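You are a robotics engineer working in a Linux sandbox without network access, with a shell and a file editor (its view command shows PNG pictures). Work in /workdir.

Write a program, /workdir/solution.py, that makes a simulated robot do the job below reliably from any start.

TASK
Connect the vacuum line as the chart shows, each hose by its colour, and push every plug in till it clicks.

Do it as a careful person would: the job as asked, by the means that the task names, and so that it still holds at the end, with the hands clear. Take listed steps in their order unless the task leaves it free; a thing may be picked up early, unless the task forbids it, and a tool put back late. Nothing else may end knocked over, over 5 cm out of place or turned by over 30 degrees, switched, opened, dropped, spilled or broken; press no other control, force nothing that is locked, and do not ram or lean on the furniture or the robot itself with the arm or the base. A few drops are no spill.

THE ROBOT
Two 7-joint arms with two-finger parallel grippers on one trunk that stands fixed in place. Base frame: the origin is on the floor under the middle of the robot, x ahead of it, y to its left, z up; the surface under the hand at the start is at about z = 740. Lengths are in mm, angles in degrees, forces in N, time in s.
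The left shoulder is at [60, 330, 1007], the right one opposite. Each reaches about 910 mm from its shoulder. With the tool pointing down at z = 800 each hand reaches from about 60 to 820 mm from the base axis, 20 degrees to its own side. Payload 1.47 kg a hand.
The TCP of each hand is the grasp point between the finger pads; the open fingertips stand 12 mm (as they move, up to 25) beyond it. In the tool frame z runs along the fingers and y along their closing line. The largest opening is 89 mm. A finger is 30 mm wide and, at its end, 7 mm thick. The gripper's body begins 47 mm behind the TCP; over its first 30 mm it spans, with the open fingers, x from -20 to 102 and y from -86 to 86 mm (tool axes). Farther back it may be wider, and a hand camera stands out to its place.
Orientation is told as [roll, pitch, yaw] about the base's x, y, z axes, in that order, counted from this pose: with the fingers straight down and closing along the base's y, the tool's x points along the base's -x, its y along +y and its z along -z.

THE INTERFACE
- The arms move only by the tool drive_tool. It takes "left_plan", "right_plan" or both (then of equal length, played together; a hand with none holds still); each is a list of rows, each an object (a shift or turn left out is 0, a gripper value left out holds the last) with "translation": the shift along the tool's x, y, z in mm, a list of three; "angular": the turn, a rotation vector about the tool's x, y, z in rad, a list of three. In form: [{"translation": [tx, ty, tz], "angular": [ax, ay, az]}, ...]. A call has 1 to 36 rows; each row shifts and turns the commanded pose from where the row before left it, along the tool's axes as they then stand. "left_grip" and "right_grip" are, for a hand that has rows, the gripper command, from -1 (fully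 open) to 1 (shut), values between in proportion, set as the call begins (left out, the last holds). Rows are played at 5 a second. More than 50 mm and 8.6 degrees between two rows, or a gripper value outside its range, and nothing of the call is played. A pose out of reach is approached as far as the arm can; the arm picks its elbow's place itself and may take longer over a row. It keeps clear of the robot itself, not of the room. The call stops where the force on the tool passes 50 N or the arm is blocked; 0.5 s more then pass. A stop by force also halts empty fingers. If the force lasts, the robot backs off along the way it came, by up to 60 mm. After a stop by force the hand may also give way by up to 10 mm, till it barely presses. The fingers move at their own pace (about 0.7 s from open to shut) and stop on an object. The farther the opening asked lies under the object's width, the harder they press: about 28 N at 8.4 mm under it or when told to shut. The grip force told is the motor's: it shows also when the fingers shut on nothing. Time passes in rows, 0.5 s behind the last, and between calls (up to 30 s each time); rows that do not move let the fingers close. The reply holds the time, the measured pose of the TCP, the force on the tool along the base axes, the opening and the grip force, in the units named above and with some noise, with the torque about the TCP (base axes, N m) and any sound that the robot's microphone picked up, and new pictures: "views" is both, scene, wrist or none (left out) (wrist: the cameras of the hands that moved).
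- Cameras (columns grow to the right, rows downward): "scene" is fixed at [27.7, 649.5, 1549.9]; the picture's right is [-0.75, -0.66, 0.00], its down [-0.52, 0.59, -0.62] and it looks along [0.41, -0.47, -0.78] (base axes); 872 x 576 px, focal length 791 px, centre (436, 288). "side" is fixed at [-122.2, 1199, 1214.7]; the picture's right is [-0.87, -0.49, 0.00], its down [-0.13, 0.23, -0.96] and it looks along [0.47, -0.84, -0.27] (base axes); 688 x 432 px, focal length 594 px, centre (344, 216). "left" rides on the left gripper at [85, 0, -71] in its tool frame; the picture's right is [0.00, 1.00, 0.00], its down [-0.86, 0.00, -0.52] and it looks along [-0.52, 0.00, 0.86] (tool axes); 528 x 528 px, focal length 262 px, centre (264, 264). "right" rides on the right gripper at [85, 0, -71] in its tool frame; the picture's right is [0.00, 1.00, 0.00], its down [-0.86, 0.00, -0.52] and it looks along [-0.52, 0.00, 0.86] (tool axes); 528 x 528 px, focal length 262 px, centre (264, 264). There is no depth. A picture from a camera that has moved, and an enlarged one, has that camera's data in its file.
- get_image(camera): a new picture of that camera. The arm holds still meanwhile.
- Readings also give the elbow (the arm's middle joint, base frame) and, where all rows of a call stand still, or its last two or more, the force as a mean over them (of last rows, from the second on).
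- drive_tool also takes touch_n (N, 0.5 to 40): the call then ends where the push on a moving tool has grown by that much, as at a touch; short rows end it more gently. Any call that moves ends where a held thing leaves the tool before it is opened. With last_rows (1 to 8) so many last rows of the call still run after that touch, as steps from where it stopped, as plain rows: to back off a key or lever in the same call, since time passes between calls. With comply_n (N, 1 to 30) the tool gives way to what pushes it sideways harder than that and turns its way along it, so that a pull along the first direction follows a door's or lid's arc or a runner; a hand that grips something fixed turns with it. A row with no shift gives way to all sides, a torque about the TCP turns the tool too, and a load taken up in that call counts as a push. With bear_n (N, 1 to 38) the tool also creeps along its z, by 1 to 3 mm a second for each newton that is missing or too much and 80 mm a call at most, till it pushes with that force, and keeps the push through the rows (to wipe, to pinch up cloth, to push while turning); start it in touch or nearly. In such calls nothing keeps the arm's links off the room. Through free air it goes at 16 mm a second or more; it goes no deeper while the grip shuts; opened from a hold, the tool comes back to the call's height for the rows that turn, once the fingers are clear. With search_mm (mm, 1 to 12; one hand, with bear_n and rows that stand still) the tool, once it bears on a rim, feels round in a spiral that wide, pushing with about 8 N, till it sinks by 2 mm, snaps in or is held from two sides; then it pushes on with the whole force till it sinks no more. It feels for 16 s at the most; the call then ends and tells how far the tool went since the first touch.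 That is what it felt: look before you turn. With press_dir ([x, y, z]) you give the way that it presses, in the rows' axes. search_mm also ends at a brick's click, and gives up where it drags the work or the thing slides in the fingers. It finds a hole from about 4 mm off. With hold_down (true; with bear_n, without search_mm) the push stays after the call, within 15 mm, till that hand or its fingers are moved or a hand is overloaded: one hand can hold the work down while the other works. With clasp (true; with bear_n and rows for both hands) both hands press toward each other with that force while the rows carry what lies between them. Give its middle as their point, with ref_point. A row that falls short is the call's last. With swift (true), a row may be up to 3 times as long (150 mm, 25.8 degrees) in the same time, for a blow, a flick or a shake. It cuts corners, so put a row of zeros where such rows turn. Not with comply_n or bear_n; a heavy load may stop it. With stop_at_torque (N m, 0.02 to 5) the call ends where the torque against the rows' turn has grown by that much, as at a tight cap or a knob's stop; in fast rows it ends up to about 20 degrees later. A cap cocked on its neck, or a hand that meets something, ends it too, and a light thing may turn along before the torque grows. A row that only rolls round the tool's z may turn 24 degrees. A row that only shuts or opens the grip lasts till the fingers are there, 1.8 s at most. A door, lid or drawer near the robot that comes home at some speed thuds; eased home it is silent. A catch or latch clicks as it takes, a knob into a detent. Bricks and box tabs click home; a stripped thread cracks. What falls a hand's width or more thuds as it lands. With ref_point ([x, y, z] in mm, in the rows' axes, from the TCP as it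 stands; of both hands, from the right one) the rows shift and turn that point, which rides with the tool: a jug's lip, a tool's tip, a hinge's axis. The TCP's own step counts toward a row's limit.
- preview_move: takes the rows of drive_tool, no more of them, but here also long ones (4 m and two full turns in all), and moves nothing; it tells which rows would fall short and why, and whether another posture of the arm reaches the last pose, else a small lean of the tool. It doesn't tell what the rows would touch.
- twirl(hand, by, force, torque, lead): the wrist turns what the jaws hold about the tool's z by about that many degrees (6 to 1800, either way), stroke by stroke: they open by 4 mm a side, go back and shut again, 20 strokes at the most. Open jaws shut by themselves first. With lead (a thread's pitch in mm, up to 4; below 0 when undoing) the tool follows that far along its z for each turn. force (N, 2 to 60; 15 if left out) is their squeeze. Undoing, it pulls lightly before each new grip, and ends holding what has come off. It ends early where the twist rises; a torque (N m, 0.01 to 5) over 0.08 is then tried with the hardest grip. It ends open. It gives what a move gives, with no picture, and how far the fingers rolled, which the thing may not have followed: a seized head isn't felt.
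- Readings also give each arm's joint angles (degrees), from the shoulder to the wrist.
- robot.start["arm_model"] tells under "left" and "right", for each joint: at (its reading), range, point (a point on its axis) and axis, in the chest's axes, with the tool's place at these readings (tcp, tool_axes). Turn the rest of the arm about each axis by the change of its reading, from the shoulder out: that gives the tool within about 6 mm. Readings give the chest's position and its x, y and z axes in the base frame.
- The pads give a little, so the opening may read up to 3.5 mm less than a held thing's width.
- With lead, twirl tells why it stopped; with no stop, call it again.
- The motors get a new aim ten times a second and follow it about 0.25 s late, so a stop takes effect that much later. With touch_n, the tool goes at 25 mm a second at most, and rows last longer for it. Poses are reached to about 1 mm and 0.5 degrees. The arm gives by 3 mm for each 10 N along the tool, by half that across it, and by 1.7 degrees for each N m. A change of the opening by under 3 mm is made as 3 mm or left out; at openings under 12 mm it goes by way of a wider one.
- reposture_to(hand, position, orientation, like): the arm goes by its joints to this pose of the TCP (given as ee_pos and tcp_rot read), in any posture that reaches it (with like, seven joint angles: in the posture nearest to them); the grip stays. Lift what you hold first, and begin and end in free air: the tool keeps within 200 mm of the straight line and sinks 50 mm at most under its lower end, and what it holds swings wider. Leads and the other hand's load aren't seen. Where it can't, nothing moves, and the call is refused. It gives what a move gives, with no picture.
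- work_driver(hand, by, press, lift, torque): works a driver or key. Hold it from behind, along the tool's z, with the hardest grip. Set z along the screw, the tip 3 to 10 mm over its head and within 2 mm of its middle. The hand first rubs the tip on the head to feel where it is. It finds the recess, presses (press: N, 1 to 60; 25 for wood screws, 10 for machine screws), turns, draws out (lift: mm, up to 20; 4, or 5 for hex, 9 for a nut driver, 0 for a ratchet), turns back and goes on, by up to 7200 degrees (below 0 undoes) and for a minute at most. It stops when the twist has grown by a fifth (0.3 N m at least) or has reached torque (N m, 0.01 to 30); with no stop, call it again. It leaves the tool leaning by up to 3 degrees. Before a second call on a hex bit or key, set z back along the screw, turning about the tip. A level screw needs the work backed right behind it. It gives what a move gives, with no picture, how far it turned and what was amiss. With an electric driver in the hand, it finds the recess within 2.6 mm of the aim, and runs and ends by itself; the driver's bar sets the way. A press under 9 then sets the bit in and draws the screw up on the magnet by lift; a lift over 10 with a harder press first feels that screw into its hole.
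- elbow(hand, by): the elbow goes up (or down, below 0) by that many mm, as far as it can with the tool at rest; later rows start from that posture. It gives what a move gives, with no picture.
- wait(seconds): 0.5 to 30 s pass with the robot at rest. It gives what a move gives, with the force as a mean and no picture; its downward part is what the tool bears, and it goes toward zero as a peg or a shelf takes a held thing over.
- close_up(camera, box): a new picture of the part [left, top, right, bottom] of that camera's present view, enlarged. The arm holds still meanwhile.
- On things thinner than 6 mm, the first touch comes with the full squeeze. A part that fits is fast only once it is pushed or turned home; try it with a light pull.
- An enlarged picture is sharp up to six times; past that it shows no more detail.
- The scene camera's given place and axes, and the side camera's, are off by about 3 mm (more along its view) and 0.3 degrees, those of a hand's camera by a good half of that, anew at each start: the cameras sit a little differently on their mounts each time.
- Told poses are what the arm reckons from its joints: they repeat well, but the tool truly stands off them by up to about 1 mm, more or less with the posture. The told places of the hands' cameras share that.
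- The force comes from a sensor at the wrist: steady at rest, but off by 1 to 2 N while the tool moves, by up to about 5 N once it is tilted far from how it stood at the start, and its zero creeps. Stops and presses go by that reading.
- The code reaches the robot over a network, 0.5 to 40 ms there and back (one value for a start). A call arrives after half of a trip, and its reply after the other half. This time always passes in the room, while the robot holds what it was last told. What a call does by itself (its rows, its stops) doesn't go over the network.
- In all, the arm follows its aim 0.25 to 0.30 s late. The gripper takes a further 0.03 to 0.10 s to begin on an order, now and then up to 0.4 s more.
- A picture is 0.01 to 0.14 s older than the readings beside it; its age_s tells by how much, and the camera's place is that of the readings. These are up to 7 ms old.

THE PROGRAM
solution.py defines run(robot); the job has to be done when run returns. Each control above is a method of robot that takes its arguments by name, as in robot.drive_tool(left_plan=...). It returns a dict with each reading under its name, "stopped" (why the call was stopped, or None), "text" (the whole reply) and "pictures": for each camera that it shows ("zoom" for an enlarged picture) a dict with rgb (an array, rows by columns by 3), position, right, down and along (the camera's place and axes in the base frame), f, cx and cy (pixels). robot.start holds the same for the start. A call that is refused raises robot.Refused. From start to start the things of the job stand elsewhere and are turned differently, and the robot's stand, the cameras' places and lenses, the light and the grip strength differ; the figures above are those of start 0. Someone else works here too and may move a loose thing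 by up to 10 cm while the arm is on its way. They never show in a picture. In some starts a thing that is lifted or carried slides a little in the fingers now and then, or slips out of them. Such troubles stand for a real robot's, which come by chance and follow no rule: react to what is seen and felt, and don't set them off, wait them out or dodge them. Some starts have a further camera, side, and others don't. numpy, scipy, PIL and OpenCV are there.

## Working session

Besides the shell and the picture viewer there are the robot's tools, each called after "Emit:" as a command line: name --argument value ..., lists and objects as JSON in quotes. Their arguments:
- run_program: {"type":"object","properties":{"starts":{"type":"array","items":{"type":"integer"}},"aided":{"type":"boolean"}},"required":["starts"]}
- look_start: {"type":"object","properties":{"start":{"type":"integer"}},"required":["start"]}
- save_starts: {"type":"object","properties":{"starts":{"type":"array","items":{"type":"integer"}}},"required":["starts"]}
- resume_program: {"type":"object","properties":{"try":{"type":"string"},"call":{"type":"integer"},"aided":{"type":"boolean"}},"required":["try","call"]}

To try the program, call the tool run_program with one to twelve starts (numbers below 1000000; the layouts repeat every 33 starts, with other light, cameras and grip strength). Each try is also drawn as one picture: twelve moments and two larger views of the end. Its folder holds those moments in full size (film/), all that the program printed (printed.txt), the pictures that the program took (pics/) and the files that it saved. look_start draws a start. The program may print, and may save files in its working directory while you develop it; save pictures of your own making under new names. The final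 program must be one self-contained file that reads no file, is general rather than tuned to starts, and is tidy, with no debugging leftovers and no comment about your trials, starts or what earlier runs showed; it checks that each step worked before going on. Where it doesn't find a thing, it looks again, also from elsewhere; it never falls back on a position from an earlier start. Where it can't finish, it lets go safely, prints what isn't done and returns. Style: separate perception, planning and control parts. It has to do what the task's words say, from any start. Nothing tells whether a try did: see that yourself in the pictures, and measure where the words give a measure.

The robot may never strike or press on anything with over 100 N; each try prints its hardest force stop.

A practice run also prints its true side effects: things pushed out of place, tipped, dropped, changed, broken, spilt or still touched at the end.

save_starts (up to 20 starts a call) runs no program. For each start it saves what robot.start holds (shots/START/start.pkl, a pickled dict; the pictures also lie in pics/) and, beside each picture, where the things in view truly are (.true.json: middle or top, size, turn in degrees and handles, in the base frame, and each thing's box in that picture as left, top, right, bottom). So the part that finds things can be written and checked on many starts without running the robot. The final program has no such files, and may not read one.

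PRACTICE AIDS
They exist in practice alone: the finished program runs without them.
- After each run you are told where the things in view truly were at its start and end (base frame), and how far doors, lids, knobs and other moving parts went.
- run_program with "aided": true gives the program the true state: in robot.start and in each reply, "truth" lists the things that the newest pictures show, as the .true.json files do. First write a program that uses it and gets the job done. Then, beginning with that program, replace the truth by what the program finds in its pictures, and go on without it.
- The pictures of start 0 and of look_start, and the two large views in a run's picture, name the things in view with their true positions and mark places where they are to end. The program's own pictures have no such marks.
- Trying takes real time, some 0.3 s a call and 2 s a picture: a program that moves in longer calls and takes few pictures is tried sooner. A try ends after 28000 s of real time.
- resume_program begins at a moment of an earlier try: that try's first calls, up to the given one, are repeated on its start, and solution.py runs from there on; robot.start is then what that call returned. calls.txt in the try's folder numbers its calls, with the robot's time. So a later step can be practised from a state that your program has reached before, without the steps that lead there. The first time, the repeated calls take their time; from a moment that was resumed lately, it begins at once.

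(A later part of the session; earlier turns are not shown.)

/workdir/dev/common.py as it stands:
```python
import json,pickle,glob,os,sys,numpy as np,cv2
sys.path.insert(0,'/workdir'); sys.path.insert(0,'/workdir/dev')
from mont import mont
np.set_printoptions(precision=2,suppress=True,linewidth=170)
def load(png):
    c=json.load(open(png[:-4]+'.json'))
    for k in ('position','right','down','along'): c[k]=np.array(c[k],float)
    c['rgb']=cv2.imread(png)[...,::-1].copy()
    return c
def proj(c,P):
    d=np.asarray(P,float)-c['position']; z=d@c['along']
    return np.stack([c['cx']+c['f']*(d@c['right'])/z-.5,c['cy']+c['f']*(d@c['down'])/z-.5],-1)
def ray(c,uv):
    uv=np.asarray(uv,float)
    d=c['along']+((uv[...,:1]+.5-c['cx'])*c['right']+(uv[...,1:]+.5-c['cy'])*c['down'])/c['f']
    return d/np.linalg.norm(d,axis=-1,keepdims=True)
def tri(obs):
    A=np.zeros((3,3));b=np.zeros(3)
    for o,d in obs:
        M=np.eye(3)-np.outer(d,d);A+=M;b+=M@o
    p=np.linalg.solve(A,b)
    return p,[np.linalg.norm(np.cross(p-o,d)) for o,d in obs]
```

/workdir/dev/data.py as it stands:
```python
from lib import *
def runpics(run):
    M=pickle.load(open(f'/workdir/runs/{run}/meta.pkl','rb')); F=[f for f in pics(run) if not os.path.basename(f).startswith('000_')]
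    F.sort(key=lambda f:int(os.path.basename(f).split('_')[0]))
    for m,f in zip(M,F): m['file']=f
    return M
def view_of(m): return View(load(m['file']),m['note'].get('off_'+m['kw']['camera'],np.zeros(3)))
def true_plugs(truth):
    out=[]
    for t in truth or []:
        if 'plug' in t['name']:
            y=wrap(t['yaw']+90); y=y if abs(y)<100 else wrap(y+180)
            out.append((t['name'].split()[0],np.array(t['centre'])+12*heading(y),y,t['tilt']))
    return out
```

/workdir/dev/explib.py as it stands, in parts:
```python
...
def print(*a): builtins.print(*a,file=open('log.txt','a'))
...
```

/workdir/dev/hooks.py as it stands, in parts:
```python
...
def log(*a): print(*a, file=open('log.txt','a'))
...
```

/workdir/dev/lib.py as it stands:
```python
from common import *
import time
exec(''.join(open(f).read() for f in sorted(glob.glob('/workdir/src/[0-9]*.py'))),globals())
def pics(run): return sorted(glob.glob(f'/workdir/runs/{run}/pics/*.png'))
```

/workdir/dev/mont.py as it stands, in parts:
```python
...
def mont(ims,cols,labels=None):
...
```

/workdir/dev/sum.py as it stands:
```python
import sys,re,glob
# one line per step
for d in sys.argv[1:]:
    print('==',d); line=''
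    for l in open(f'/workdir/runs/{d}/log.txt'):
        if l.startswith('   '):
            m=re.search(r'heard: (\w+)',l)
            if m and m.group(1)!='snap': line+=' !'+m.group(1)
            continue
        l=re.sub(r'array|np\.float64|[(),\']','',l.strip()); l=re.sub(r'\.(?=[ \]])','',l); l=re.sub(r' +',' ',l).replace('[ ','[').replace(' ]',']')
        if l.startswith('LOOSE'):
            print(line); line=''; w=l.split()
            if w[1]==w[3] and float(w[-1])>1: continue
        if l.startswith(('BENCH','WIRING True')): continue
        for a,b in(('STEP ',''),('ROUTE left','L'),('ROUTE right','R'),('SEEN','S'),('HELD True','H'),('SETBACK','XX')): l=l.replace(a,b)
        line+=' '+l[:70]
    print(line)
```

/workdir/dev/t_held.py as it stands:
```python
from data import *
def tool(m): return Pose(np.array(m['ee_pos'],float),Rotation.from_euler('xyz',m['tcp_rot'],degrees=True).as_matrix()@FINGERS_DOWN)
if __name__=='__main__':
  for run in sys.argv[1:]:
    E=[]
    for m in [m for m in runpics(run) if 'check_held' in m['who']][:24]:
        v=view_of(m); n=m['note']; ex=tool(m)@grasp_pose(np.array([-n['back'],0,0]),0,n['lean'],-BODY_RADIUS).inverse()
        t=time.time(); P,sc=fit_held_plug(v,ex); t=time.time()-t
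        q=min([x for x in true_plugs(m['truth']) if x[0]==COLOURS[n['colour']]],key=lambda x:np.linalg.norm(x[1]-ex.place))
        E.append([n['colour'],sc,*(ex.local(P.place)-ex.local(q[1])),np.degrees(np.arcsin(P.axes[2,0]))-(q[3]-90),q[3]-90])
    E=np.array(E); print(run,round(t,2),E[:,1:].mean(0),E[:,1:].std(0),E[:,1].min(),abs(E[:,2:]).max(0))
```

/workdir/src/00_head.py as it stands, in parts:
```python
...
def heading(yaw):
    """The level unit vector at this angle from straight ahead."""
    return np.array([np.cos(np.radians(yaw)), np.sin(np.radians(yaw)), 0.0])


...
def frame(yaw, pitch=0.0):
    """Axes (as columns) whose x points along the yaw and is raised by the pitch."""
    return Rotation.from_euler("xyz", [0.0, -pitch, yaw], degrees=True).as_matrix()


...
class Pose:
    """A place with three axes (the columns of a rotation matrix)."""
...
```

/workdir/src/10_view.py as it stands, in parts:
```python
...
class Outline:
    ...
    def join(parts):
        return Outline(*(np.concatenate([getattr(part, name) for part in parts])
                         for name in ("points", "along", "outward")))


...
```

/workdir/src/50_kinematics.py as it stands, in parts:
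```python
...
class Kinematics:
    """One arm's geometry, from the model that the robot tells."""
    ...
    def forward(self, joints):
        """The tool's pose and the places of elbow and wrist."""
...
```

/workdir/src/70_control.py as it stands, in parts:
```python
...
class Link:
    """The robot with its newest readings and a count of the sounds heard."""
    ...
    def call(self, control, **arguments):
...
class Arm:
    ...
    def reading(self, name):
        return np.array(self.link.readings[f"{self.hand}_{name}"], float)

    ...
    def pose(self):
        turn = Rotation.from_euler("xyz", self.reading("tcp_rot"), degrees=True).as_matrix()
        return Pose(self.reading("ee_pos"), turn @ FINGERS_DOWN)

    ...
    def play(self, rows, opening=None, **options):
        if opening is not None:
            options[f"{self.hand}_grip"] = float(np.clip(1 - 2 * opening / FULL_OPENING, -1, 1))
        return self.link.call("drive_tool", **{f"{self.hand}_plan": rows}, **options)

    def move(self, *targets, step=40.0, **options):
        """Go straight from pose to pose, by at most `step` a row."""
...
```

```bash
cd /workdir; python3 dev/sum.py 010_start0 | cut -c1-420 | head -30
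```

```text
== 010_start0

 0 #29 white [-40 231] 0 -> 2 L 8 10 S 1.8 [-0.4 0.7 -0.2] 0 90 hold 20.0 39.0 8 out 0.0 PUSH True [-0.2 0 0]
 1 #52 black [-54 300] 13 -> 1 L 8 8 S 1.8 [-1.2 0.2 -0.2] 0 90 hold 20.0 51.9 8 out 0.0 PUSH True [1.1 0.5 -1]
 2 #75 black [-78 415] 24 -> 0 L 8 16 S 1.8 [-0.7 -0.2 -0.2] 0 90 hold 20.0 62.0 8 out 0.0 PUSH True [0.1 0.4 -0.5]
 3 #98 white [-41 115] 1 -> 4 R 8 6 S 1.8 [2.6 1 -0.2] 0 90 hold 20.0 48.0 8 out 0.0 PUSH True [-6.7 0.1 -1.2]
 4 #128 red [-33 -63] -11 -> 3 L 8 5 S 1.8 [1 0.5 -0.2] 0 90 hold 20.0 39.0 8 out 0.0 HELD 0.62 [-9.5 0.1 5.9] 2 err [-0.9 0.5 -1 -1.3] PUSH False [-6.8 0.2 -8] HELD 0.69 [3.7 0.5 6.7] 7 err [0.9 -0.1 -1.6 0] RING none PUSH True [1.5 0.2 -2.9]
 5 #176 blue [-77 -376] 20 -> 9 R 8 19 S 1.8 [0.6 0.1 -0.2] 0 90 hold 20.0 63.0 8 out 0.0 PUSH True [0.9 -0.7 -1.3]
 6 #199 red [-69 -150] -48 -> 6 R 8 3 S 1.77 [1.6 0.4 -1.2] 1 84 hold 20.0 59.5 8 out 0.0 HELD 0.74 [-1.9 0.1 -1.9] -7 err [-0 0.3 -2.8 -0.6] PUSH False [-5.3 0.1 -3.1] PUSH False [-4 -0.2 -4.9] HELD 0.77 [0.9 0.1 2.4] 7 err [0.8 -0.4 -0.3 -0.6] PUSH False [-1.8 0.3 -4.1] XX the plug did not get into its socket
 7 #283 green [-135 10] 3 -> 5 L 8 2 S 1.8 [-0.1 0.5 -0.2] 0 90 hold 20.0 8.0 8 out 0.0 PUSH True [1.1 0.5 0.3]
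 8 #308 green [-66 -88] 14 -> 8 R 8 5 S 1.6 [1.1 -0.7 -0.2] 1 90 hold None out 0.0 S 1.58 [0.2 -1.3 -0.2] 1 90 hold None out 0.0 PULL 64.0 [-131 -103] 8 5.6 [-59 -9] L 8 1
 9 #328 blue [-99 -232] 33 -> 7 L 8 5 S 1.8 [-0.1 0.5 -0.2] 0 90 hold 20.0 45.8 8 out 0.0 PUSH False [-4.1 -0.2 -4.1] HELD 0.71 [2.3 -0.1 1.8] 7 err [1.2 0.5 -2 0.5] PUSH True [2.1 0.3 -3.3]
 10 #381 green [-106 -136] -24 -> 8 R 8 4 S 1.7 [0.3 0.3 -0.2] 0 90 hold None out 21.0 S 1.66 [0.8 0.3 -0.2] 0 90 hold None out 24.0 PULL 84.0 [-183 -102] -29 5.4 [-69 -41] R 8 0
 11 #398 green [-188 -183] -62 -> 8 R 8 6 S 1.8 [0.2 -0.6 -0.2] 0 90 hold 20.0 14.0 8 out 0.0 PUSH True [-0.6 -0.2 0.4]
 12 #421 red [-235 -138] -91 -> 6 R 8 6 S 1.8 [0.2 -0.1 -0.2] 0 90 hold 20.0 34.0 8 out 0.0 PUSH False [-7 0 -3.9] HELD 0.75 [2.7 0.1 3.7] 6 err [-0.3 -0.5 -0.2 -0.5] PUSH False [-3.3 0 -4.8] HELD 0.75 [1.3 -0.1 2.5] 7 err [1.6 -0.4 -1.9 0.4] PUSH False [-2 0.1 -4.7] XX the plug did not get into its socket
 13 #505 red [-228 -137] -87 -> 6 R 8 5 S 1.8 [1 0.2 -0.2] -1 90 hold 20.0 28.0 8 out 0.0 PUSH False [-6.8 0.1 -2.5] HELD 0.75 [3.6 -0.1 0.8] 6 err [1 -0.4 -1.4 -0.5] PUSH False [-2.4 -1.6 -5.8] HELD 0.74 [0.7 0.1 3.3] 7 err [1.7 -0.2 -1.4 1.2] PUSH False [-1.5 0.2 -4.1] XX the plug did not get into its socket
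 14 #589 red [-223 -139] -87 -> 6 R 8 6 S 1.8 [1.2 -0.1 -0.2] 0 90 hold 20.0 24.0 8 out 0.0 PUSH False [-5.1 0.1 -3.3] PUSH True [3.7 0.3 -4.2] END real 1345
```

```bash
cd /workdir && cat > dev/det.sh <<'E'
#!/bin/bash
# det.sh run from to : compact call log
awk -v a=$2 -v b=$3 '/^   #/{n=substr($1,2)+0} n>=a&&n<=b' /workdir/runs/$1/log.txt | grep -v ' pic[0-9]' | sed -E 's/ +/ /g; s/\[ /[/g; s/ \]/]/g; s/; the commanded pose is now the measured one//; s/\((left|right) hand\)//; s/the force on the tool changed by as much as was asked.*/T/; s/the (left|right) tool went since the first touch/went/; s/ e \[[^]]*\]//; s/ q \[[^]]*\]//; s/ t=[0-9.]* dri//; s/stopped in row/row/; s/\.([] ])/\1/g' | cut -c1-${4:-200}
E
bash dev/det.sh 010_start0 108 121; echo; bash dev/det.sh 010_start0 139 152; echo;  bash dev/det.sh 010_start0 211 232
```

```text
 #108 r connect [452.5 203.2 821.4] [0 -7.9 1.4] F [0.3 0.1 -0.5] w 16.4 28.4
 #109 r connect [469.3 93.4 821.1] [-0.1 -9.4 2.2] F [0.2 0.1 -0.2] w 16.4 27.7
 #110 r connect [471.2 91.7 799.6] [0 -9.2 1.6] F [0.1 0 -0.1] w 16.4 28.0
 held 0.8 [0.2 0 -0.3] 1 err [-1 -0.4 -0.5 -0.4]
 ring [0.8 -0.3 -1.1]
 #112 r aim [470.6 92.9 798.3] [0.1 -8.5 2] F [0.3 -0.3 -0.4] w 16.4 27.8
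 #113 r insert [487.6 92.4 798.7] [0.1 -8.2 2.1] F [0.6 0.4 -0.3] w 16.4 27.5 row 10 : T
 #114 r press_home [494.6 93.2 798.8] [-0.4 -7.8 1.7] F [-0.3 -0.5 -0.3] w 16.8 27.4 row 17 : T
 held 0.82 [0.9 0.2 0.1] 0 err [-0.2 0.5 -0.7 0.1]
 #116 r press_home [495.3 92.3 798.9] [0.2 -8.6 1.6] F [0.5 0 -0.1] w 23.6 0.1
 #117 r press_home [488 91.9 798.8] [0.2 -8.6 1.6] F [0.3 0.1 -0.5] w 23.6 0.0
 #118 r press_home [487.7 92.3 798.8] [0.3 -8.6 1.7] F [-0.1 1 0.1] w 16.8 28.3
 #119 r press_home [493.3 93.2 798.3] [-0.7 -6.3 1.8] F [-2.8 -1.8 2.8] w 16.8 27.4 heard: snap row 30 : T
 held 0.8 [-1.3 -0.5 1.1] 1 err [-0.6 -0.5 -1.2 -0.9]
PUSH True [-6.7 0.1 -1.2]
 #121 r withdraw [493.4 93.2 798.3] [-0.7 -6.3 1.7] F [0.1 0 -0.2] w 24.8 0.1

 #139 l connect [465.8 203.5 821.6] [0 -9.8 1.5] F [-0.1 0.1 -0.2] w 16.4 27.4
 #140 l connect [465.1 203.4 799.8] [0 -9.8 1.9] F [-0.1 0.1 -0.2] w 16.4 27.8
 held 0.73 [0.9 -0.3 -0.7] 1 err [0.4 0.4 -1.5 -1.1]
 ring [1.2 -0.3 -2.2]
 #142 l aim [465.4 203.5 799.9] [0 -9.1 2] F [-0.2 0.1 -0.3] w 16.4 27.8
 #143 l insert [482.1 203.9 798.6] [0 -9.1 1.5] F [0.5 0 -0.3] w 16.4 27.9 row 9 : T
 #144 l press_home [491.1 203.9 797.1] [0 -7.7 1.5] F [1.1 -0.1 -1.8] w 16.8 28.4 row 18 : T
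 held 0.72 [0.5 0.5 1] 3 err [1.1 0.2 -2.1 0.3]
 #146 l press_home [491.5 204.1 798.7] [-0.1 -8.6 1.5] F [-0.3 0.2 0] w 23.6 0.1
 #147 l press_home [486.3 204.4 798.2] [-0.1 -8.6 1.5] F [-0.2 0.3 -0.1] w 23.6 0.1
 #148 l press_home [486.7 204.1 798.3] [-0.1 -8.5 1.5] F [0.4 -0.4 0] w 16.8 28.2
 #149 l press_home [495.3 204.1 794.8] [0.5 -5.7 1.4] F [0.7 0 0.1] w 16.8 28.1 row 32 : T
HELD 0.62 [-9.5 0.1 5.9] 2 err [-0.9 0.5 -1 -1.3]
 #151 l press_home [495.2 204.1 794.8] [0.5 -5.7 1.4] F [-0.2 0.2 0] w 23.2 0.1
 #152 l press_home [486.2 204.3 794.8] [0.4 -5.7 1.4] F [-0.2 0.3 -0.1] w 23.2 0.1

 #211 r connect [470.4 0.8 797.7] [0.1 -14.7 1.8] F [-0.1 -0.5 -0.3] w 16.8 28.0
 held 0.79 [0.6 -0.1 -0.2] 1 err [0.6 0.2 -1.1 -0.3]
 ring [0.8 -0.7 -1.9]
 #213 r aim [470.3 0.1 797.4] [-0.1 -13.7 1.8] F [-0.1 -0.1 -0.3] w 16.8 27.4
 #214 r insert [487.2 0.7 796.5] [-0.2 -13.6 1.8] F [-0.5 -0.1 -0.1] w 16.4 27.8 row 10 : T
 #215 r press_home [495.1 0.9 796.6] [-0.1 -13.4 1.9] F [-1.2 -0.2 -0.2] w 16.8 28.1 row 17 : T
 held 0.77 [-0.2 -0.1 0.3] 0 err [0.7 0.2 -1.5 0.3]
 #217 r press_home [495.5 0.1 796.7] [-0.2 -14.1 1.9] F [0.2 -0.7 0] w 23.6 0.1
 #218 r press_home [488.9 0.5 796.6] [-0.2 -14.1 1.9] F [0.3 -0.5 -0.3] w 23.6 0.0
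 #219 r press_home [489 0.5 796.6] [-0.2 -14.1 1.9] F [0.6 -0.6 -0.2] w 16.8 27.6
 #220 r press_home [491.9 1.4 795.5] [-1.2 -12 2.2] F [0 -0.1 -0.2] w 16.8 28.1 row 26 : T
 held 0.73 [0.5 -0.6 0.6] 4 err [2.3 0.4 -2.2 0.9]
 #222 r press_home [491.9 1.4 795.5] [-1.2 -12 2.2] F [0.1 -0.2 -0.3] w 23.6 0.0
 #223 r press_home [492.6 2 795.5] [-1.2 -12.1 2.2] F [0.1 0 0.1] w 23.6 0.1
 #224 r press_home [492.5 1.3 795.3] [-1.2 -12 2.1] F [-0.1 -0.8 -0.3] w 16.8 27.9
 #225 r press_home [494.5 1.6 795.1] [-2 -10.2 2.1] F [0.1 -0.1 -0.2] w 16.8 27.7 row 23 : T
 held 0.71 [-0.9 -0.1 0.9] 5 err [2.8 0.3 -2.5 1.5]
 #227 r press_home [494.5 1.6 795] [-2 -10.2 2.1] F [-0.1 -0.2 -0.3] w 23.6 0.1
 #228 r press_home [494.5 1.6 795.1] [-2 -10.2 2.1] F [-0.1 -0.2 -0.3] w 23.6 0.1
 #229 r press_home [494.5 1.5 795.1] [-2 -10.2 2.1] F [-0.1 -0.4 -0.1] w 16.8 27.6
PUSH False [-5.3 0.1 -3.1]
 #230 r insert [469 0.1 796.2] [-0.1 -14.2 1.9] F [0 -0.3 -0.4] w 16.8 28.0
 held 0.76 [2.4 -0.2 2] 5 err [1.4 0.3 -0.9 -1]
 ring [-0.3 -0.5 0.2]
 #232 r aim [469.9 -0.1 797] [0 -9.3 2] F [0.2 -0.3 -0.4] w 16.8 27.7
```

```bash
cd /workdir && cat > dev/exp_base.py <<'E'

np.set_printoptions(precision=1, suppress=True, linewidth=220)
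def log(*a): print(*a, file=open('log.txt','a'))
class XArm(Arm):
    def __init__(s,link,hand): s.link=link; s.hand=hand
def setup(robot,hand,yaw):
    global A,B,INW,P0
    A=XArm(Link(robot),hand); B=frame(yaw); INW=heading(yaw); P0=A.pose
def st(tag,r=None):
    ex=[l[:60] for l in (r['text'].split('\n') if r else []) if l.startswith(('heard','stopped'))]
    rot=np.degrees(Rotation.from_matrix(A.pose.axes@P0.axes.T).as_rotvec())@B
    log(tag,(A.pose.place-P0.place)@B,'r',rot,'F',A.reading('wrist_force')@B,'T',10*A.reading('torque')@B,*ex)
def rel(shift,turn=np.zeros(3),n=1,**k):
    ax=A.pose.axes
    return A.play([{'translation':(shift@ax/n).tolist(),'angular':(turn@ax/n).tolist()}]*n,**k)
def tr(colour):
    r=A.link.call('get_image',camera=A.hand)
    l=[t for t in r['truth'] if t['name'].startswith(colour) and 'plug' in t['name']]
    t=min(l,key=lambda t:np.linalg.norm(np.array(t['centre'])-A.pose.place))
    log('  plug',(np.array(t['centre'])-A.pose.place)@B,t['yaw'],t['tilt'])
def back():
    st(' unload',rel(-20*INW,n=10,touch_n=3))
    st(' out',A.move(P0,step=3)); r=A.move(P0,step=3)
    if 'heard' in r['text']: st(' out2',r); A.move(P0,step=3)
E
cat > dev/exp1.py <<'E'
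def own(goal):
    for i in range(9):
        F=A.reading('wrist_force')
        d=(goal*INW+F)/3.5
        d*=min(1,7/np.linalg.norm(d))
        turn=Rotation.from_matrix(P0.axes@A.pose.axes.T).as_rotvec()*0.7
        r=rel(d,turn,2); st(f' own{i}',r)
        if 'snap' in r['text']: break
def run(robot):
    setup(robot,'right',1.8); tr('red')
    def touch(): st('touch',rel(28*INW,n=12,touch_n=6))
    pd=lambda:(INW@A.pose.axes).tolist()
    touch(); own(40); back(); tr('red')
    touch(); st('bear+comply+ref',A.play([{}]*15,bear_n=38,press_dir=pd(),comply_n=2,ref_point=[-10,0,16])); back(); tr('red')
    touch(); st('bear+comply',A.play([{}]*15,bear_n=38,press_dir=pd(),comply_n=2)); back(); tr('red')
    touch()
    for i in range(6): st(' plain',rel(5*INW,n=3))
    back(); tr('red')
E
cat src/00_head.py src/70_control.py dev/exp_base.py dev/exp1.py > solution.py
```

```text
(no output)
```

Emit:
resume_program --try "010_start0" --call 213 --aided true

```text
start 0: the program ran to its end; ended at 420 s after 33 calls; force stops 0; side effects: red hose b is still touched; picture: runs/011_start0/film.png
truly, at the start (base frame, mm): black hose middle [317.0, 411.0, 744.0]; black hose plug middle [418.0, 497.0, 749.0], turned -76.0 degrees; black hose plug middle [447.0, 385.0, 749.0], turned -76.0 degrees; white hose middle [340.0, 257.0, 744.0]; white hose plug middle [458.0, 317.0, 749.0], turned -89.0 degrees; white hose plug middle [460.0, 201.0, 749.0], turned -89.0 degrees; red hose middle [347.0, -8.0, 746.0]; red hose plug middle [473.0, 27.0, 749.0], turned -99.0 degrees; red hose plug middle [456.0, -85.0, 749.0], turned -100.0 degrees; green hose middle [260.0, 23.0, 744.0]; green hose plug middle [373.0, 92.0, 749.0], turned -84.0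 degrees; green hose plug middle [385.0, -23.0, 749.0], turned -85.0 degrees; blue hose middle [310.0, -282.0, 744.0]; blue hose plug middle [401.0, -186.0, 749.0], turned -70.0 degrees; blue hose plug middle [442.0, -295.0, 749.0], turned -70.0 degrees
truly, at the end (base frame, mm): black hose middle [382.0, 405.0, 761.0]; black hose plug middle [497.0, 464.0, 780.0], turned -88.0 degrees; black hose plug middle [501.0, 352.0, 780.0], turned -88.0 degrees; white hose middle [395.0, 197.0, 760.0]; white hose plug middle [502.0, 306.0, 780.0], turned -88.0 degrees; white hose plug middle [508.0, 94.0, 780.0], turned -89.0 degrees; red hose middle [380.0, 106.0, 764.0]; red hose plug middle [505.0, 204.0, 780.0], turned -88.0 degrees; red hose plug middle [477.0, 1.0, 782.0], turned -88.0 degrees; green hose middle [265.0, 31.0, 744.0]; green hose plug middle [373.0, 92.0, 749.0], turned -84.0 degrees; green hose plug middle [388.0, 27.0, 749.0], turned -67.0 degrees; blue hose middle [365.0, -271.0, 754.0]; blue hose plug middle [416.0, -154.0, 749.0], turned -56.0 degrees; blue hose plug middle [519.0, -285.0, 780.0], turned -88.0 degrees; hose chart middle [843.0, 145.0, 873.0], turned -80.0 degrees
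```

```bash
cd /workdir && sed -E 's/ +/ /g; s/\[ /[/g; s/ \]/]/g; s/\.([] ])/\1/g' runs/011*/log.txt
```

```text
 plug [11.5 -0.2 -16.1] -88.0 90
touch [16.9 0.3 -0.3] r [-0.1 -0 -0] F [0.2 -0 -0.4] T [0 0 -0.3] stopped in row 10 (right hand): the force on the tool change
 own0 [18 0.3 -0.1] r [-0.3 0.4 0] F [-12.4 -2.7 4.4] T [0.5 -0.2 -0.8]
 own1 [23 0.3 -0.6] r [0.1 0.1 0.1] F [-14.3 -3 5.3] T [0 0.4 -1]
 own2 [24.1 0.2 0] r [-0.2 0.7 0.4] F [-23.7 -4.5 7] T [0 1.4 -1.5]
 own3 [28.7 0.2 -0.2] r [-0 0.5 0.4] F [-22.7 -1.5 3.5] T [-0 2.2 -1] heard: snap
 unload [28.7 0.2 -0.2] r [0.1 0.4 0.3] F [-0.6 0.2 0] T [0.4 -0.2 -0.3] stopped in row 3 (right hand): the force on the tool changed
 out [0.4 0.5 0.2] r [-0.3 -0 0.2] F [0.2 -0.2 -0.3] T [0.6 0.1 -0.2] heard: pop
 plug [11.7 0.2 -17] -88.0 90
touch [17.2 0.2 -0.3] r [0.1 0.3 -0.3] F [-0.4 0.4 -0.5] T [0.1 -0.3 -0.1] stopped in row 11 (right hand): the force on the tool change
bear+comply+ref [30.9 0.5 0.1] r [-0.7 2.9 0.1] F [-36.2 -0.4 1.6] T [-0.3 5.6 -1.5] heard: snap
 unload [30.9 0.5 0.1] r [-0.5 3 0.1] F [-0.4 0 -0.1] T [0.9 0.6 -0.1] stopped in row 4 (right hand): the force on the tool changed
 out [0.5 0.4 -0.3] r [0.2 0.2 -0.2] F [0.3 -0.1 -0.3] T [0.4 0.2 -0.2] heard: pop
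 plug [9.9 -0.6 -16.7] -88.0 93
touch [18.7 0.6 -1.6] r [-0.3 -0.1 -0.2] F [-0.3 -0.3 -1.4] T [1.3 0.5 0.1] stopped in row 11 (right hand): the force on the tool change
bear+comply [33.1 0.9 0.4] r [-2.2 5.2 -0.3] F [-35.6 -2 2.9] T [1.1 4.7 0.2] heard: snap
 unload [33.1 0.8 0.4] r [-2 5.2 -0.4] F [-0.9 -0.5 -1] T [1 -0 -0.1] stopped in row 5 (right hand): the force on the tool changed
 out [0.3 0.2 0.2] r [-0.2 0.2 -0.1] F [0.1 -0.3 -0.4] T [0.6 -0.2 -0.1] heard: pop
 plug [9.1 0.3 -16] -88.0 95
touch [20 0.2 -1.9] r [-0 0.4 0.5] F [-1.1 -0.3 -2] T [0.8 -0.3 -0.1] stopped in row 11 (right hand): the force on the tool change
 plain [20.3 0.4 -2.1] r [-0 0.2 0.3] F [-8.2 -1.8 0.3] T [0.6 0.5 -0.5]
 plain [24.8 0.3 -1.9] r [-0 0.3 0.3] F [-10 -1.7 1.1] T [0.6 0.5 -0.5]
 plain [25.6 0.3 -1.7] r [-0.2 0.5 0.3] F [-17.8 -4.5 4.6] T [0 0.8 -1.3]
 plain [26.4 0.4 -1.7] r [-0.4 0.9 0.3] F [-26.1 -6.4 7.7] T [-0.5 1.3 -2]
 plain [26.9 0.4 -1.4] r [-0.6 1.2 0.4] F [-33.9 -8 11] T [-0.8 1.8 -2.6]
 plain [30.4 0.3 -2.3] r [-0.6 1.7 0.5] F [-35.7 -9.4 11.7] T [-0.7 4.2 -2.8]
 unload [30.2 0.1 -2.5] r [0.2 0.5 0.2] F [-0.9 -0.7 -0.7] T [1.7 2.5 -0.5] stopped in row 10 (right hand): the force on the tool change
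 out [-0 -0.9 1] r [0.1 -0.4 0.2] F [0.1 -0.3 -0.5] T [0.8 -0.3 -0.1]
 plug [6 0 -15.1] -88.0 93
```

```bash
cd /workdir; grep -h "stopped" runs/010_start{44,41,40,35,34,39}/log.txt | grep -v "as much as was asked" | grep -v "it sank" | sed -E 's/ +/ /g; s/ q \[[^]]*\] e \[[^]]*\]//; s/\[[^]]*\] \[[^]]*\] F/F/' | cut -c1-170 | awk 'NR<=14'; cat > dev/t_stiff.py <<'E'
from lib import *
S=pickle.load(open('/workdir/shots/0/start.pkl','rb'))
chest=Pose(np.array(S["chest position"],float),np.array(S["chest axes"],float).T)
K={h:Kinematics(S['arm_model'][h],chest) for h in('left','right')}
def jac(k,q):
    q=np.array(q,float); P=k.forward(q)[0]; J=[]
    for i in range(7):
        d=q.copy(); d[i]+=0.01; Q=k.forward(d)[0]
        J.append(np.r_[(Q.place-P.place)/1000,Rotation.from_matrix(Q.axes@P.axes.T).as_rotvec()]/np.radians(0.01))
    return np.array(J).T,P
if __name__=='__main__':
  import re
  l=[l for l in open('/workdir/runs/010_start0/log.txt') if l.startswith('   #215 ')][0]
  q=[float(x) for x in re.search(r'q \[([^]]*)\]',l).group(1).split()]
  for h,q,w,d in(('right',q,[23.9,6.3,-9.9,.14,-.13,.21],[12.9,-.1,-.5,.6,-.9,-.1]),('left',[111,-38,-106,131,-49,52,-140],[35.8,-2.9,-14.3,-.06,-.6,-.1],[15.4,.7,.8,-.2,-1.9,.3])):
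    J,P=jac(K[h],q); w=np.array(w)
    x=J@(J.T@w/np.array([1500,1500,1000,1000,1000,800,800]))
    print(q,'tau',J.T@w,'servo',x[:3]*1000,np.degrees(x[3:]),'tool',P.axes@([.15,.15,.3]*(w[:3]@P.axes)),1.7*w[3:],'seen',d)
E
cd dev; python3 t_stiff.py
```

```text
 #320 t=553.1 dri l withdraw F [ 21. -3.8 -16.4] w 22.4 0.1 stops so far: 1, the hardest at 70 N stopped in row 4 (left hand): the force on the tool passed its limit at 7
 #322 t=561.9 rep l reposture F [ 21.8 -3.4 -14.1] w 83.6 0.1 stops so far: 2, the hardest at 70 N stopped (left hand): the force on the tool passed its limit at 53 N (th
 #325 t=564.8 rep l reposture F [-1.3 -0.6 1.2] w 69.6 0.1 stops so far: 3, the hardest at 70 N stopped (left hand): the force on the tool passed its limit at 62 N (the r
 #311 t=556.8 dri r press_home F [-2.1 -0.3 2.8] w 16.3 28.3 stops so far: 1, the hardest at 52 N stopped in row 20 (right hand): the force on the tool passed its limit a
 #55 t=78.1 dri l press_home F [-4.2 0. 4.6] w 16.3 27.6 stops so far: 1, the hardest at 51 N stopped in row 17 (left hand): the force on the tool passed its limit at 51 
 #99 t=150.8 dri l press_home F [-4.4 -0.1 3.8] w 16.3 27.7 stops so far: 2, the hardest at 51 N stopped in row 18 (left hand): the force on the tool passed its limit at 
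 #313 t=558.4 dri l press_home F [-4.4 2. 1.8] w 16.3 28.0 stops so far: 3, the hardest at 55 N stopped in row 16 (left hand): the force on the tool passed its limit at 5
 #557 t=1015.3 dri r press_home F [-3.7 -2.4 4.1] w 0.0 22.7 stops so far: 1, the hardest at 50 N stopped in row 23 (right hand): the force on the tool passed its limit a
 #200 t=344.5 dri r press_home F [-3.7 0.5 2.4] w 16.4 27.7 stops so far: 1, the hardest at 51 N stopped in row 20 (right hand): the force on the tool passed its limit at
 #242 t=419.9 dri r press_home F [-4.2 0.7 3.8] w 16.4 27.8 stops so far: 2, the hardest at 52 N stopped in row 19 (right hand): the force on the tool passed its limit at
 #637 t=1142.6 dri l press_home F [-2.8 -0.7 1.2] w 16.4 28.2 stops so far: 3, the hardest at 52 N stopped in row 22 (left hand): the force on the tool passed its limit a
 #618 t=1070.0 dri l press_home F [-2.7 -0.9 2.5] w 16.5 27.9 stops so far: 1, the hardest at 51 N stopped in row 23 (left hand): the force on the tool passed its limit a
 #639 t=1113.7 dri l press_home F [-5.2 1. 3.7] w 16.8 28.1 stops so far: 2, the hardest at 60 N stopped in row 19 (left hand): the force on the tool passed its limit at 
 #660 t=1149.0 dri l press_home F [-6.2 0.7 4.7] w 16.5 27.7 stops so far: 3, the hardest at 60 N stopped in row 21 (left hand): the force on the tool passed its limit at
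[33.0, 23.0, 6.0, 120.0, -22.0, 28.0, -125.0] tau [-5.02  0.36 -5.4  -6.84 -0.85 -3.17 -0.17] servo [ 5.96 -1.35  2.84] [ 0.3 -0.5 -0.4] tool [ 4.11  0.97 -3.7 ] [ 0.24 -0.22  0.36] seen [12.9, -0.1, -0.5, 0.6, -0.9, -0.1]
[111, -38, -106, 131, -49, 52, -140] tau [  0.48   0.41   1.61 -12.67  -3.3   -7.06  -0.1 ] servo [8.02 0.61 4.25] [-0.22 -1.13  0.22] tool [ 5.29 -0.43 -4.04] [-0.1  -1.02 -0.17] seen [15.4, 0.7, 0.8, -0.2, -1.9, 0.3]
```

```bash
cd /workdir && bash dev/det.sh 010_start44 300 322 150 | grep -v ring; cat > dev/brief.py <<'E'
import sys,re,glob
# very compact: one token per step
for pat in sys.argv[1:]:
  for d in sorted(glob.glob(f'/workdir/runs/{pat}*/log.txt')):
    out=[]; cur=None
    for l in open(d):
        w=l.split()
        if not w: continue
        if w[0]=='STEP': out.append(f' {w[2]}:'+(w[-2]+'A' if w[-1]=='ASIDE' else w[-1]))
        elif w[0]=='PUSH': out.append('+' if w[1]=='True' else '-')
        elif w[0]=='PULL': out.append('p')
        elif w[0]=='SETBACK': out.append('X('+' '.join(w[-2:])+')')
        elif w[0]=='LOOSE' and w[1]!=w[3]: out.append(f' L{w[1]}/{w[3]}')
        elif w[0]=='LOOSE' and float(w[-1])<0.95: out.append(f' L?')
        elif w[0]=='HELD' and w[1]=='none': out.append('h')
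        elif w[0]=='RING': out.append('r')
        elif w[0]=='REGRIP': out.append('g')
        elif w[0]=='WIRING' and (w[1]!='True' or w[-1]!='2'): out.append(' '+l.strip())
        elif w[0] in('Traceback','INSPECT','REFUSED'): out.append(' '+l.strip()[:60])
        elif 'passed its limit' in l: out.append('!F')
        elif 'blocked' in l: out.append('!B')
        else:
            m=re.search(r'heard: (\w+)',l)
            if m and m.group(1)!='snap': out.append('!'+m.group(1))
    print(d.split('/')[-2][4:],''.join(out))
E
python3 dev/brief.py 010 | cut -c1-520
```

```text
 #300 r withdraw [684.2 -105.1 796.2] [0.2 -9.6 -6.4] F [0.4 0.5 -0.4] w 24.8 0.1
 #301 r withdraw [679.6 -104.9 854.2] [0.2 -9.5 -6.4] F [0.5 0.4 -0.7] w 24.8 0.0
 #302 r withdraw [612 -97.1 979.2] [0.2 -9.6 -6.4] F [0.6 0.3 -0.7] w 24.8 0.0
 #303 r withdraw [611.9 -97.1 979] [0.2 -9.6 -6.4] F [0.6 0.5 -0.6] w 88.3 0.1
 #304 t=524.7 rep r reposture [531.6 -231.6 1029.1] [-0.1 -0.1 -6.2] F [-0.3 -0.3 -0.1] w 88.3 0.0
 #305 t=525.6 rep l reposture [581.5 226.3 1029.5] [0.1 0.2 0.7] F [-0.3 0.9 -0.5] w 88.8 0.0
LOOSE 3 of 3 min score 1.31
STEP 8 #307 black [-131 140] -55 -> 1 
 #308 t=533.7 rep l reposture [619.9 107.3 960.2] [0 -0.1 -60.9] F [-0.5 0.8 -0.5] w 88.8 0.0
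ROUTE left 8 26
SEEN 1.65 (array([-0.3, -0.2, 1.1]), 0, 90) hold None out 0.0
 #310 l pull_free [591.4 159.9 959.5] [0 -0.2 -61] F [-0.3 0.5 -0.4] w 88.8 0.0
SEEN 1.65 (array([-0.2, -0.5, 1.1]), 0, 90) hold None out 0.0
PULL (8.0, array([-136., 146]), -55, 7.8, array([-46., 39]))
 #312 t=537.0 rep l reposture [625.8 95.6 959.4] [-0.3 0.2 -61.4] F [0 1.1 -0.4] w 88.8 0.1
ROUTE left 8 7
 #313 l descend [600.1 142.2 876.8] [0.2 -8.2 -61.5] F [0 0.5 -0.3] w 28.0 0.0
 #314 l descend [600.7 142.4 772.4] [0.2 -8.2 -61.4] F [-0.1 0.7 -0.1] w 28.0 0.1
 #315 l descend [600.4 141.9 766.5] [0.1 -8 -61.2] F [-0.3 0.6 0.1] w 28.0 0.1 row 7 : T
 #316 l take [600.4 142 766.7] [0 -8 -61.2] F [-0.3 0.6 -0.4] w 16.8 28.0
 #317 l pull_free [577.8 167.6 772.1] [0.2 -8 -61.2] F [2.9 -1.2 -0.3] w 16.8 28.0 row 11 : T
 #318 l withdraw [578.3 167.3 771.9] [0.2 -7.9 -61.3] F [4.8 -1.3 0.1] w 23.9 0.1
 #319 l withdraw [579 166.9 850.9] [0.6 -8.5 -61.6] F [20.5 -5.3 -11] w 23.7 0.0
 #320 l withdraw [587.6 165.4 889.8] [1.7 -9.8 -61.9] F [21 -3.8 -16.4] w 22.4 0.1 stops so far: 1, the hardest at 70 N row 4 : the force on the tool 
 #321 l withdraw [602.7 172.9 876.2] [5.2 -11.3 -61.8] F [37.8 2.3 -24.6] w 80.4 0.0 stops so far: 1, the hardest at 70 N
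 #322 t=561.9 rep l reposture [609.3 167.2 879.5] [10.2 -10.9 -78.7] F [21.8 -3.4 -14.1] w 83.6 0.1 stops so far: 2, the hardest at 70 N stopped : the
start0  #29:2+ #52:1+ #75:0+ #98:4+ #128:3-r+ #176:9+ #199:6---X(its socket) #283:5+ #308:8p #328:7-+ #381:8p #398:8+ #421:6---X(its socket) #505:6---X(its socket) #589:6-+
start34  #29:8+ #52:0+ #75:2-rr-h-X(its socket) #150:1+ #175:9!F-r-!F-X(its socket) #255:2---X(its socket) #339:9+ #372:4Ap #392:5---X(its socket) #472:3+ #507:6-r-h-X(its socket) #587:4r+ #612:2!F---X(its socket) #690:2-r--X(its socket) #768:7p #785:2-r-r-X(its socket) #865:5---X(its socket) #945:7p #962:7p #979:7+ #1003:6+ #1033:5p!thud #1053:5p #1073:5---X(its socket)
start35  #29:0+ #52:9+ #75:4-r--X(its socket) #160:1+ #188:2+ #216:4-r--X(its socket) #299:5Ap #318:7+ #343:8-+ #396:5+ #431:6+ #456:3pX(the bench) #471:4p!thud #491:3+ #521:4rh-rr!Fh-hX(its socket) #568:4+
start36  #30:1+ #53:0+ #81:9+ #106:8+ #131:3r-rr+ #179:2p #195:2+ #218:4p #238:4---X(its socket) #319:4+ #344:5+ #369:7-r-r-X(its socket) #453:7-r-r+ #522:6p #542:6+
start37  #29:4+ #54:2-r+ #100:3-+ #153:1h-rr+ #203:0+ #226:9+ #249:6+ #274:5---X(its socket) #359:5---X(its socket) #444:7---X(its socket) #528:8+ #551:5---X(its socket) #635:5---X(its socket) #717:7p #736:7-+ #789:5--h-X(its socket) #864:5pX(something else) #883:5p #903:5r+
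start39  #35:9+ #69:0+ #103:1+ #128:2---X(its socket) #208:4+ #233:3+ #258:5+ #283:7r+ #308:2-r--X(its socket) #390:8r+ #413:6p #433:6p #453:6-+ #511:2---X(its socket) #593:2!F-r!F-!F-X(its socket) #673:2!F-r-!F-X(its socket) #753:2!F-!F--X(its socket) #835:2-rr-!Fh-X(its socket) #916:2!F-r-!F-X(its socket) #998:2!F-r--X(its socket) #1080:2!F-r!F--X(its socket) #1162:2--!F-X(its socket) #1240:2!F-r!F--X(its socket) #1320:2!F-r!F--X(its socket)
start40  #30:2!F--!F-X(its socket) #113:0r+ #136:9+ #159:7---X(its socket) #244:8p #264:6-!F--X(its socket) #348:8-+ #399:7---X(its socket) #482:1pX(something else) #498:4+ #523:3p #543:3+ #568:6-+ #621:1p #638:1r+ #666:2+ #689:5p #709:5p #729:5---X(its socket) #812:5-+ #865:7---X(its socket) #948:7-+
start41  #29:9+ #52:0+ #80:1---X(its socket) #163:7+ #191:2+ #214:3+ #239:4-r+ #285:6!F-r+ #343:1-+ #396:8p #413:8+ #436:5-+
start42  #30:0+ #59:1-+ #111:9+ #134:8+ #162:4-+ #210:2p #227:2p #244:3+ #269:2+ #292:6+ #317:5+ #342:7p #359:7+
start43  #29:0r+ #52:9+ #75:1+ #98:3Ap #118:5+ #143:4+ #173:2p!thud #190:2-r+ #236:3p #256:3p #276:3+ #302:6+ #327:8-+ #373:7p #392:7-+
start44  #29:9+ #52:4-r-+ #124:2+ #158:0+ #185:3-r+ #239:8p #259:7+ #282:6+ #307:1p!F!F #324:1!Fp #342:1+ #365:8p #385:8+ #410:5pX(something else) #429:5p #449:5+
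start5  #30:8+ #53:0+ #76:1+ #99:9+ #122:2+ #145:5r+ #170:7+ #193:6r+ #218:3+ #243:4r+
```

```bash
cd /workdir/dev && cat > pv.py <<'E'
from data import *
# pv.py size cols run:n,n,n run:n ...  (n = my call number; nearest picture at or after it)
size=int(sys.argv[1]); cols=int(sys.argv[2]); ims=[];L=[]
for a in sys.argv[3:]:
    run,ns=a.split(':'); M=runpics(run)
    for n in ns.split(','):
        m=next(m for m in M if m['n']>=int(n)); ims.append(cv2.resize(cv2.imread(m['file']),(size,size),interpolation=cv2.INTER_AREA)); L.append(run[9:]+':'+str(m['n']))
cv2.imwrite('../view/m.png',mont(ims,cols,L))
E
python3 pv.py 420 3 010_start44:306,309,311; ls ../runs/010_start44/film
```

```text
00_0s.png
01_24s.png
02_65s.png
03_98s.png
04_151s.png
05_194s.png
06_276s.png
07_351s.png
08_496s.png
09_614s.png
10_807s.png
11_850s.png
```

View /workdir/view/m.png

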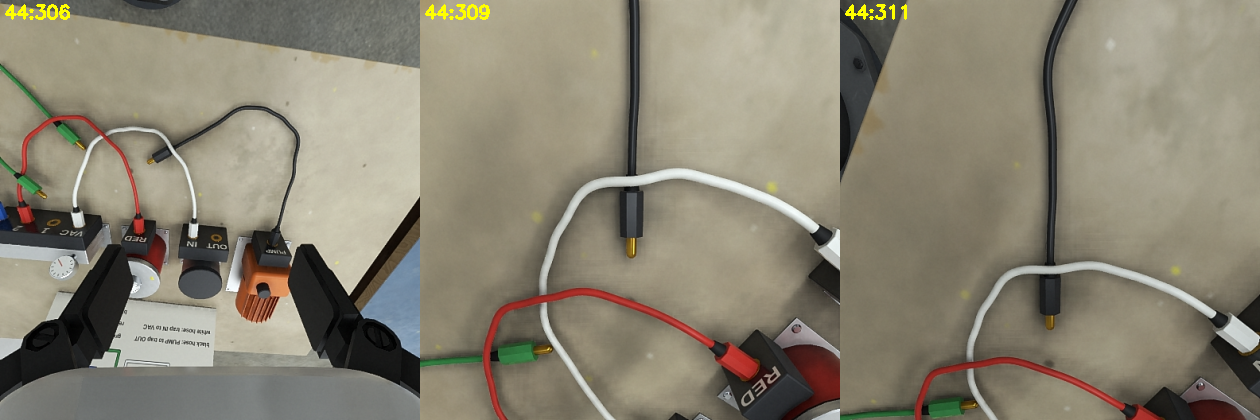

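```bash
cd /workdir/dev && for r in 5 39 40 43; do echo -n "$r: "; grep -B2 "^RING none" ../runs/010_start$r/log.txt | grep -o "#[0-9]* pic" | head -3 | tr '\n' ' '; done; echo; cd ..; bash dev/det.sh 010_start43 176 187 140; cd dev; cat > t_seat.py <<'E'
from t_held import *
R=[];H=[];Z=[]
for d in sorted(glob.glob('/workdir/runs/'+sys.argv[1]+'*')):
    run=os.path.basename(d)
    M=runpics(run); S,yaw,top,depth=M[-1]['note']['bench']; A=frame(yaw); seats=M[-1]['note']['seated']
    T={}
    for m in M[-10:]:
        for q in true_plugs(m['truth']):
            k=np.linalg.norm(S-q[1],axis=1).argmin()
            if np.linalg.norm(S[k]-q[1])<15 and k in seats: T[k]=q[1]
    hand={m['note']['socket']:m['kw']['camera'] for m in M if 'aim' in m['who']}
    e={h:np.median([(seats[k]-T[k])@A for k in T if hand[k]==h],0) for h in('left','right')}
    n=M[-1]['note']
    print(run[4:],'survey',np.mean([(S[k]-T[k])@A for k in T],0).round(1),'max',round(max(np.linalg.norm(S[k]-T[k]) for k in T),1),'ring',e['left'].round(1),e['right'].round(1))
    R+=[np.r_[e[h],n['off_'+h]] for h in e]
print(np.mean(R,0),np.std(R,0))
E
python3 t_seat.py 010
```

```text
5: #158 pic #206 pic #256 pic 39: #296 pic #339 pic #402 pic 40: #125 pic #650 pic 43: #41 pic #221 pic 
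 #176 l pull_free [369.5 346.1 954.7] [-0.1 -0.2 70.9] F [0.3 -0.4 0.2] w 88.7 0.1
SEEN 1.67 (array([1.2, -2.1, -1.3]), -2, 84) hold None out 0.0
PULL (12.0, array([-136., 280]), 65, 4.4, array([-12., -67]))
 #178 t=301.9 rep l reposture [394.1 410.1 954.2] [0.1 0.3 69.9] F [-0.1 -0.9 0] w 88.7 0.0
ROUTE left 8 -3
 #179 l descend [376 359.4 871.3] [-0.1 -8.4 70] F [0.1 -0.7 0] w 21.7 0.0
 #180 l descend [376.2 359 767.4] [0.1 -8 70] F [0.3 -0.5 0] w 21.7 0.0
 #181 l descend [376.1 358.8 760.9] [0 -7.9 70] F [0.1 -0.3 0.1] w 21.7 0.1 row 6 : T
 #182 l take [376.1 358.8 761] [0 -7.9 70] F [0.1 -0.4 -0.1] w 17.3 28.0
 #183 l pull_free [373.8 297 766.3] [-0.4 -8.4 70.4] F [1.9 2.4 1.2] w 17.3 28.4 row 16 : T
 #184 l withdraw [373.2 296.8 765.5] [-0.1 -8.1 70.5] F [1.1 2 0.8] w 25.6 0.1
 #185 l withdraw [369.2 298.2 849.6] [-0.3 -8.5 70.8] F [4.4 4.7 -3.7] w 24.9 1.2
 #186 l withdraw [372.6 295.7 973.7] [0 -7.7 69.9] F [0.2 -0.5 -0.3] w 24.9 0.1 heard: thud
 #187 l withdraw [373 295.5 974.6] [0 -7.8 69.9] F [-0.1 -0.6 -0.3] w 88.3 0.1
start0 survey [-1.   0.1  0.5] max 2.1 ring [-0.8 -0.  -1.5] [-0.3 -0.6 -0.9]
start34 survey [-0.3  0.6  0.5] max 2.7 ring [-0.5 -0.1 -0.5] [-0.6  0.4 -1.4]
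start35 survey [-2.6 -1.   0.9] max 3.6 ring [-0.7  0.2 -1.2] [-1.2 -0.4 -1.3]
start36 survey [-2.8  1.2 -0.1] max 5.4 ring [-0.9 -0.4 -2.7] [-0.6 -0.2 -1.8]
start37 survey [-0.3  0.9  0.9] max 3.0 ring [-0.4 -0.3 -0.9] [-0.4 -0.8 -1.3]
start39 survey [-2.1  0.9  1. ] max 4.5 ring [-0.6  1.1 -0.9] [-1.1 -0.5 -1.2]
start40 survey [-2.  -0.5  1.1] max 3.5 ring [-1.1  0.4 -2.3] [-0.8 -0.1 -1.3]
start41 survey [-1.9 -0.2  0.6] max 2.8 ring [-0.6  0.3 -1.7] [-0.9 -0.6 -1.9]
start42 survey [-2.4  1.7  0.6] max 4.6 ring [-1.3  0.3 -2.1] [-0.9  0.3 -1.3]
start43 survey [-2.2 -1.7  0.9] max 4.5 ring [-0.4 -0.2 -2. ] [-1.7 -1.5 -2.3]
start44 survey [-2.4  0.   1. ] max 4.2 ring [-0.3  0.1 -0.9] [-0.6  0.1 -1.7]
start5 survey [-3.9  0.2  0.2] max 5.4 ring [-0.5  0.3 -2. ] [-0.4  0.2 -1.7]
[-0.73 -0.09 -1.54 -0.11 -0.21  1.05] [0.33 0.51 0.53 0.7  0.78 2.35]
```

```bash
cd /workdir/dev && python3 pv.py 330 4 010_start5:158 010_start39:296 010_start40:125 010_start43:41 010_start5:269,273,275 010_start39:1404
```

```text
(no output)
```

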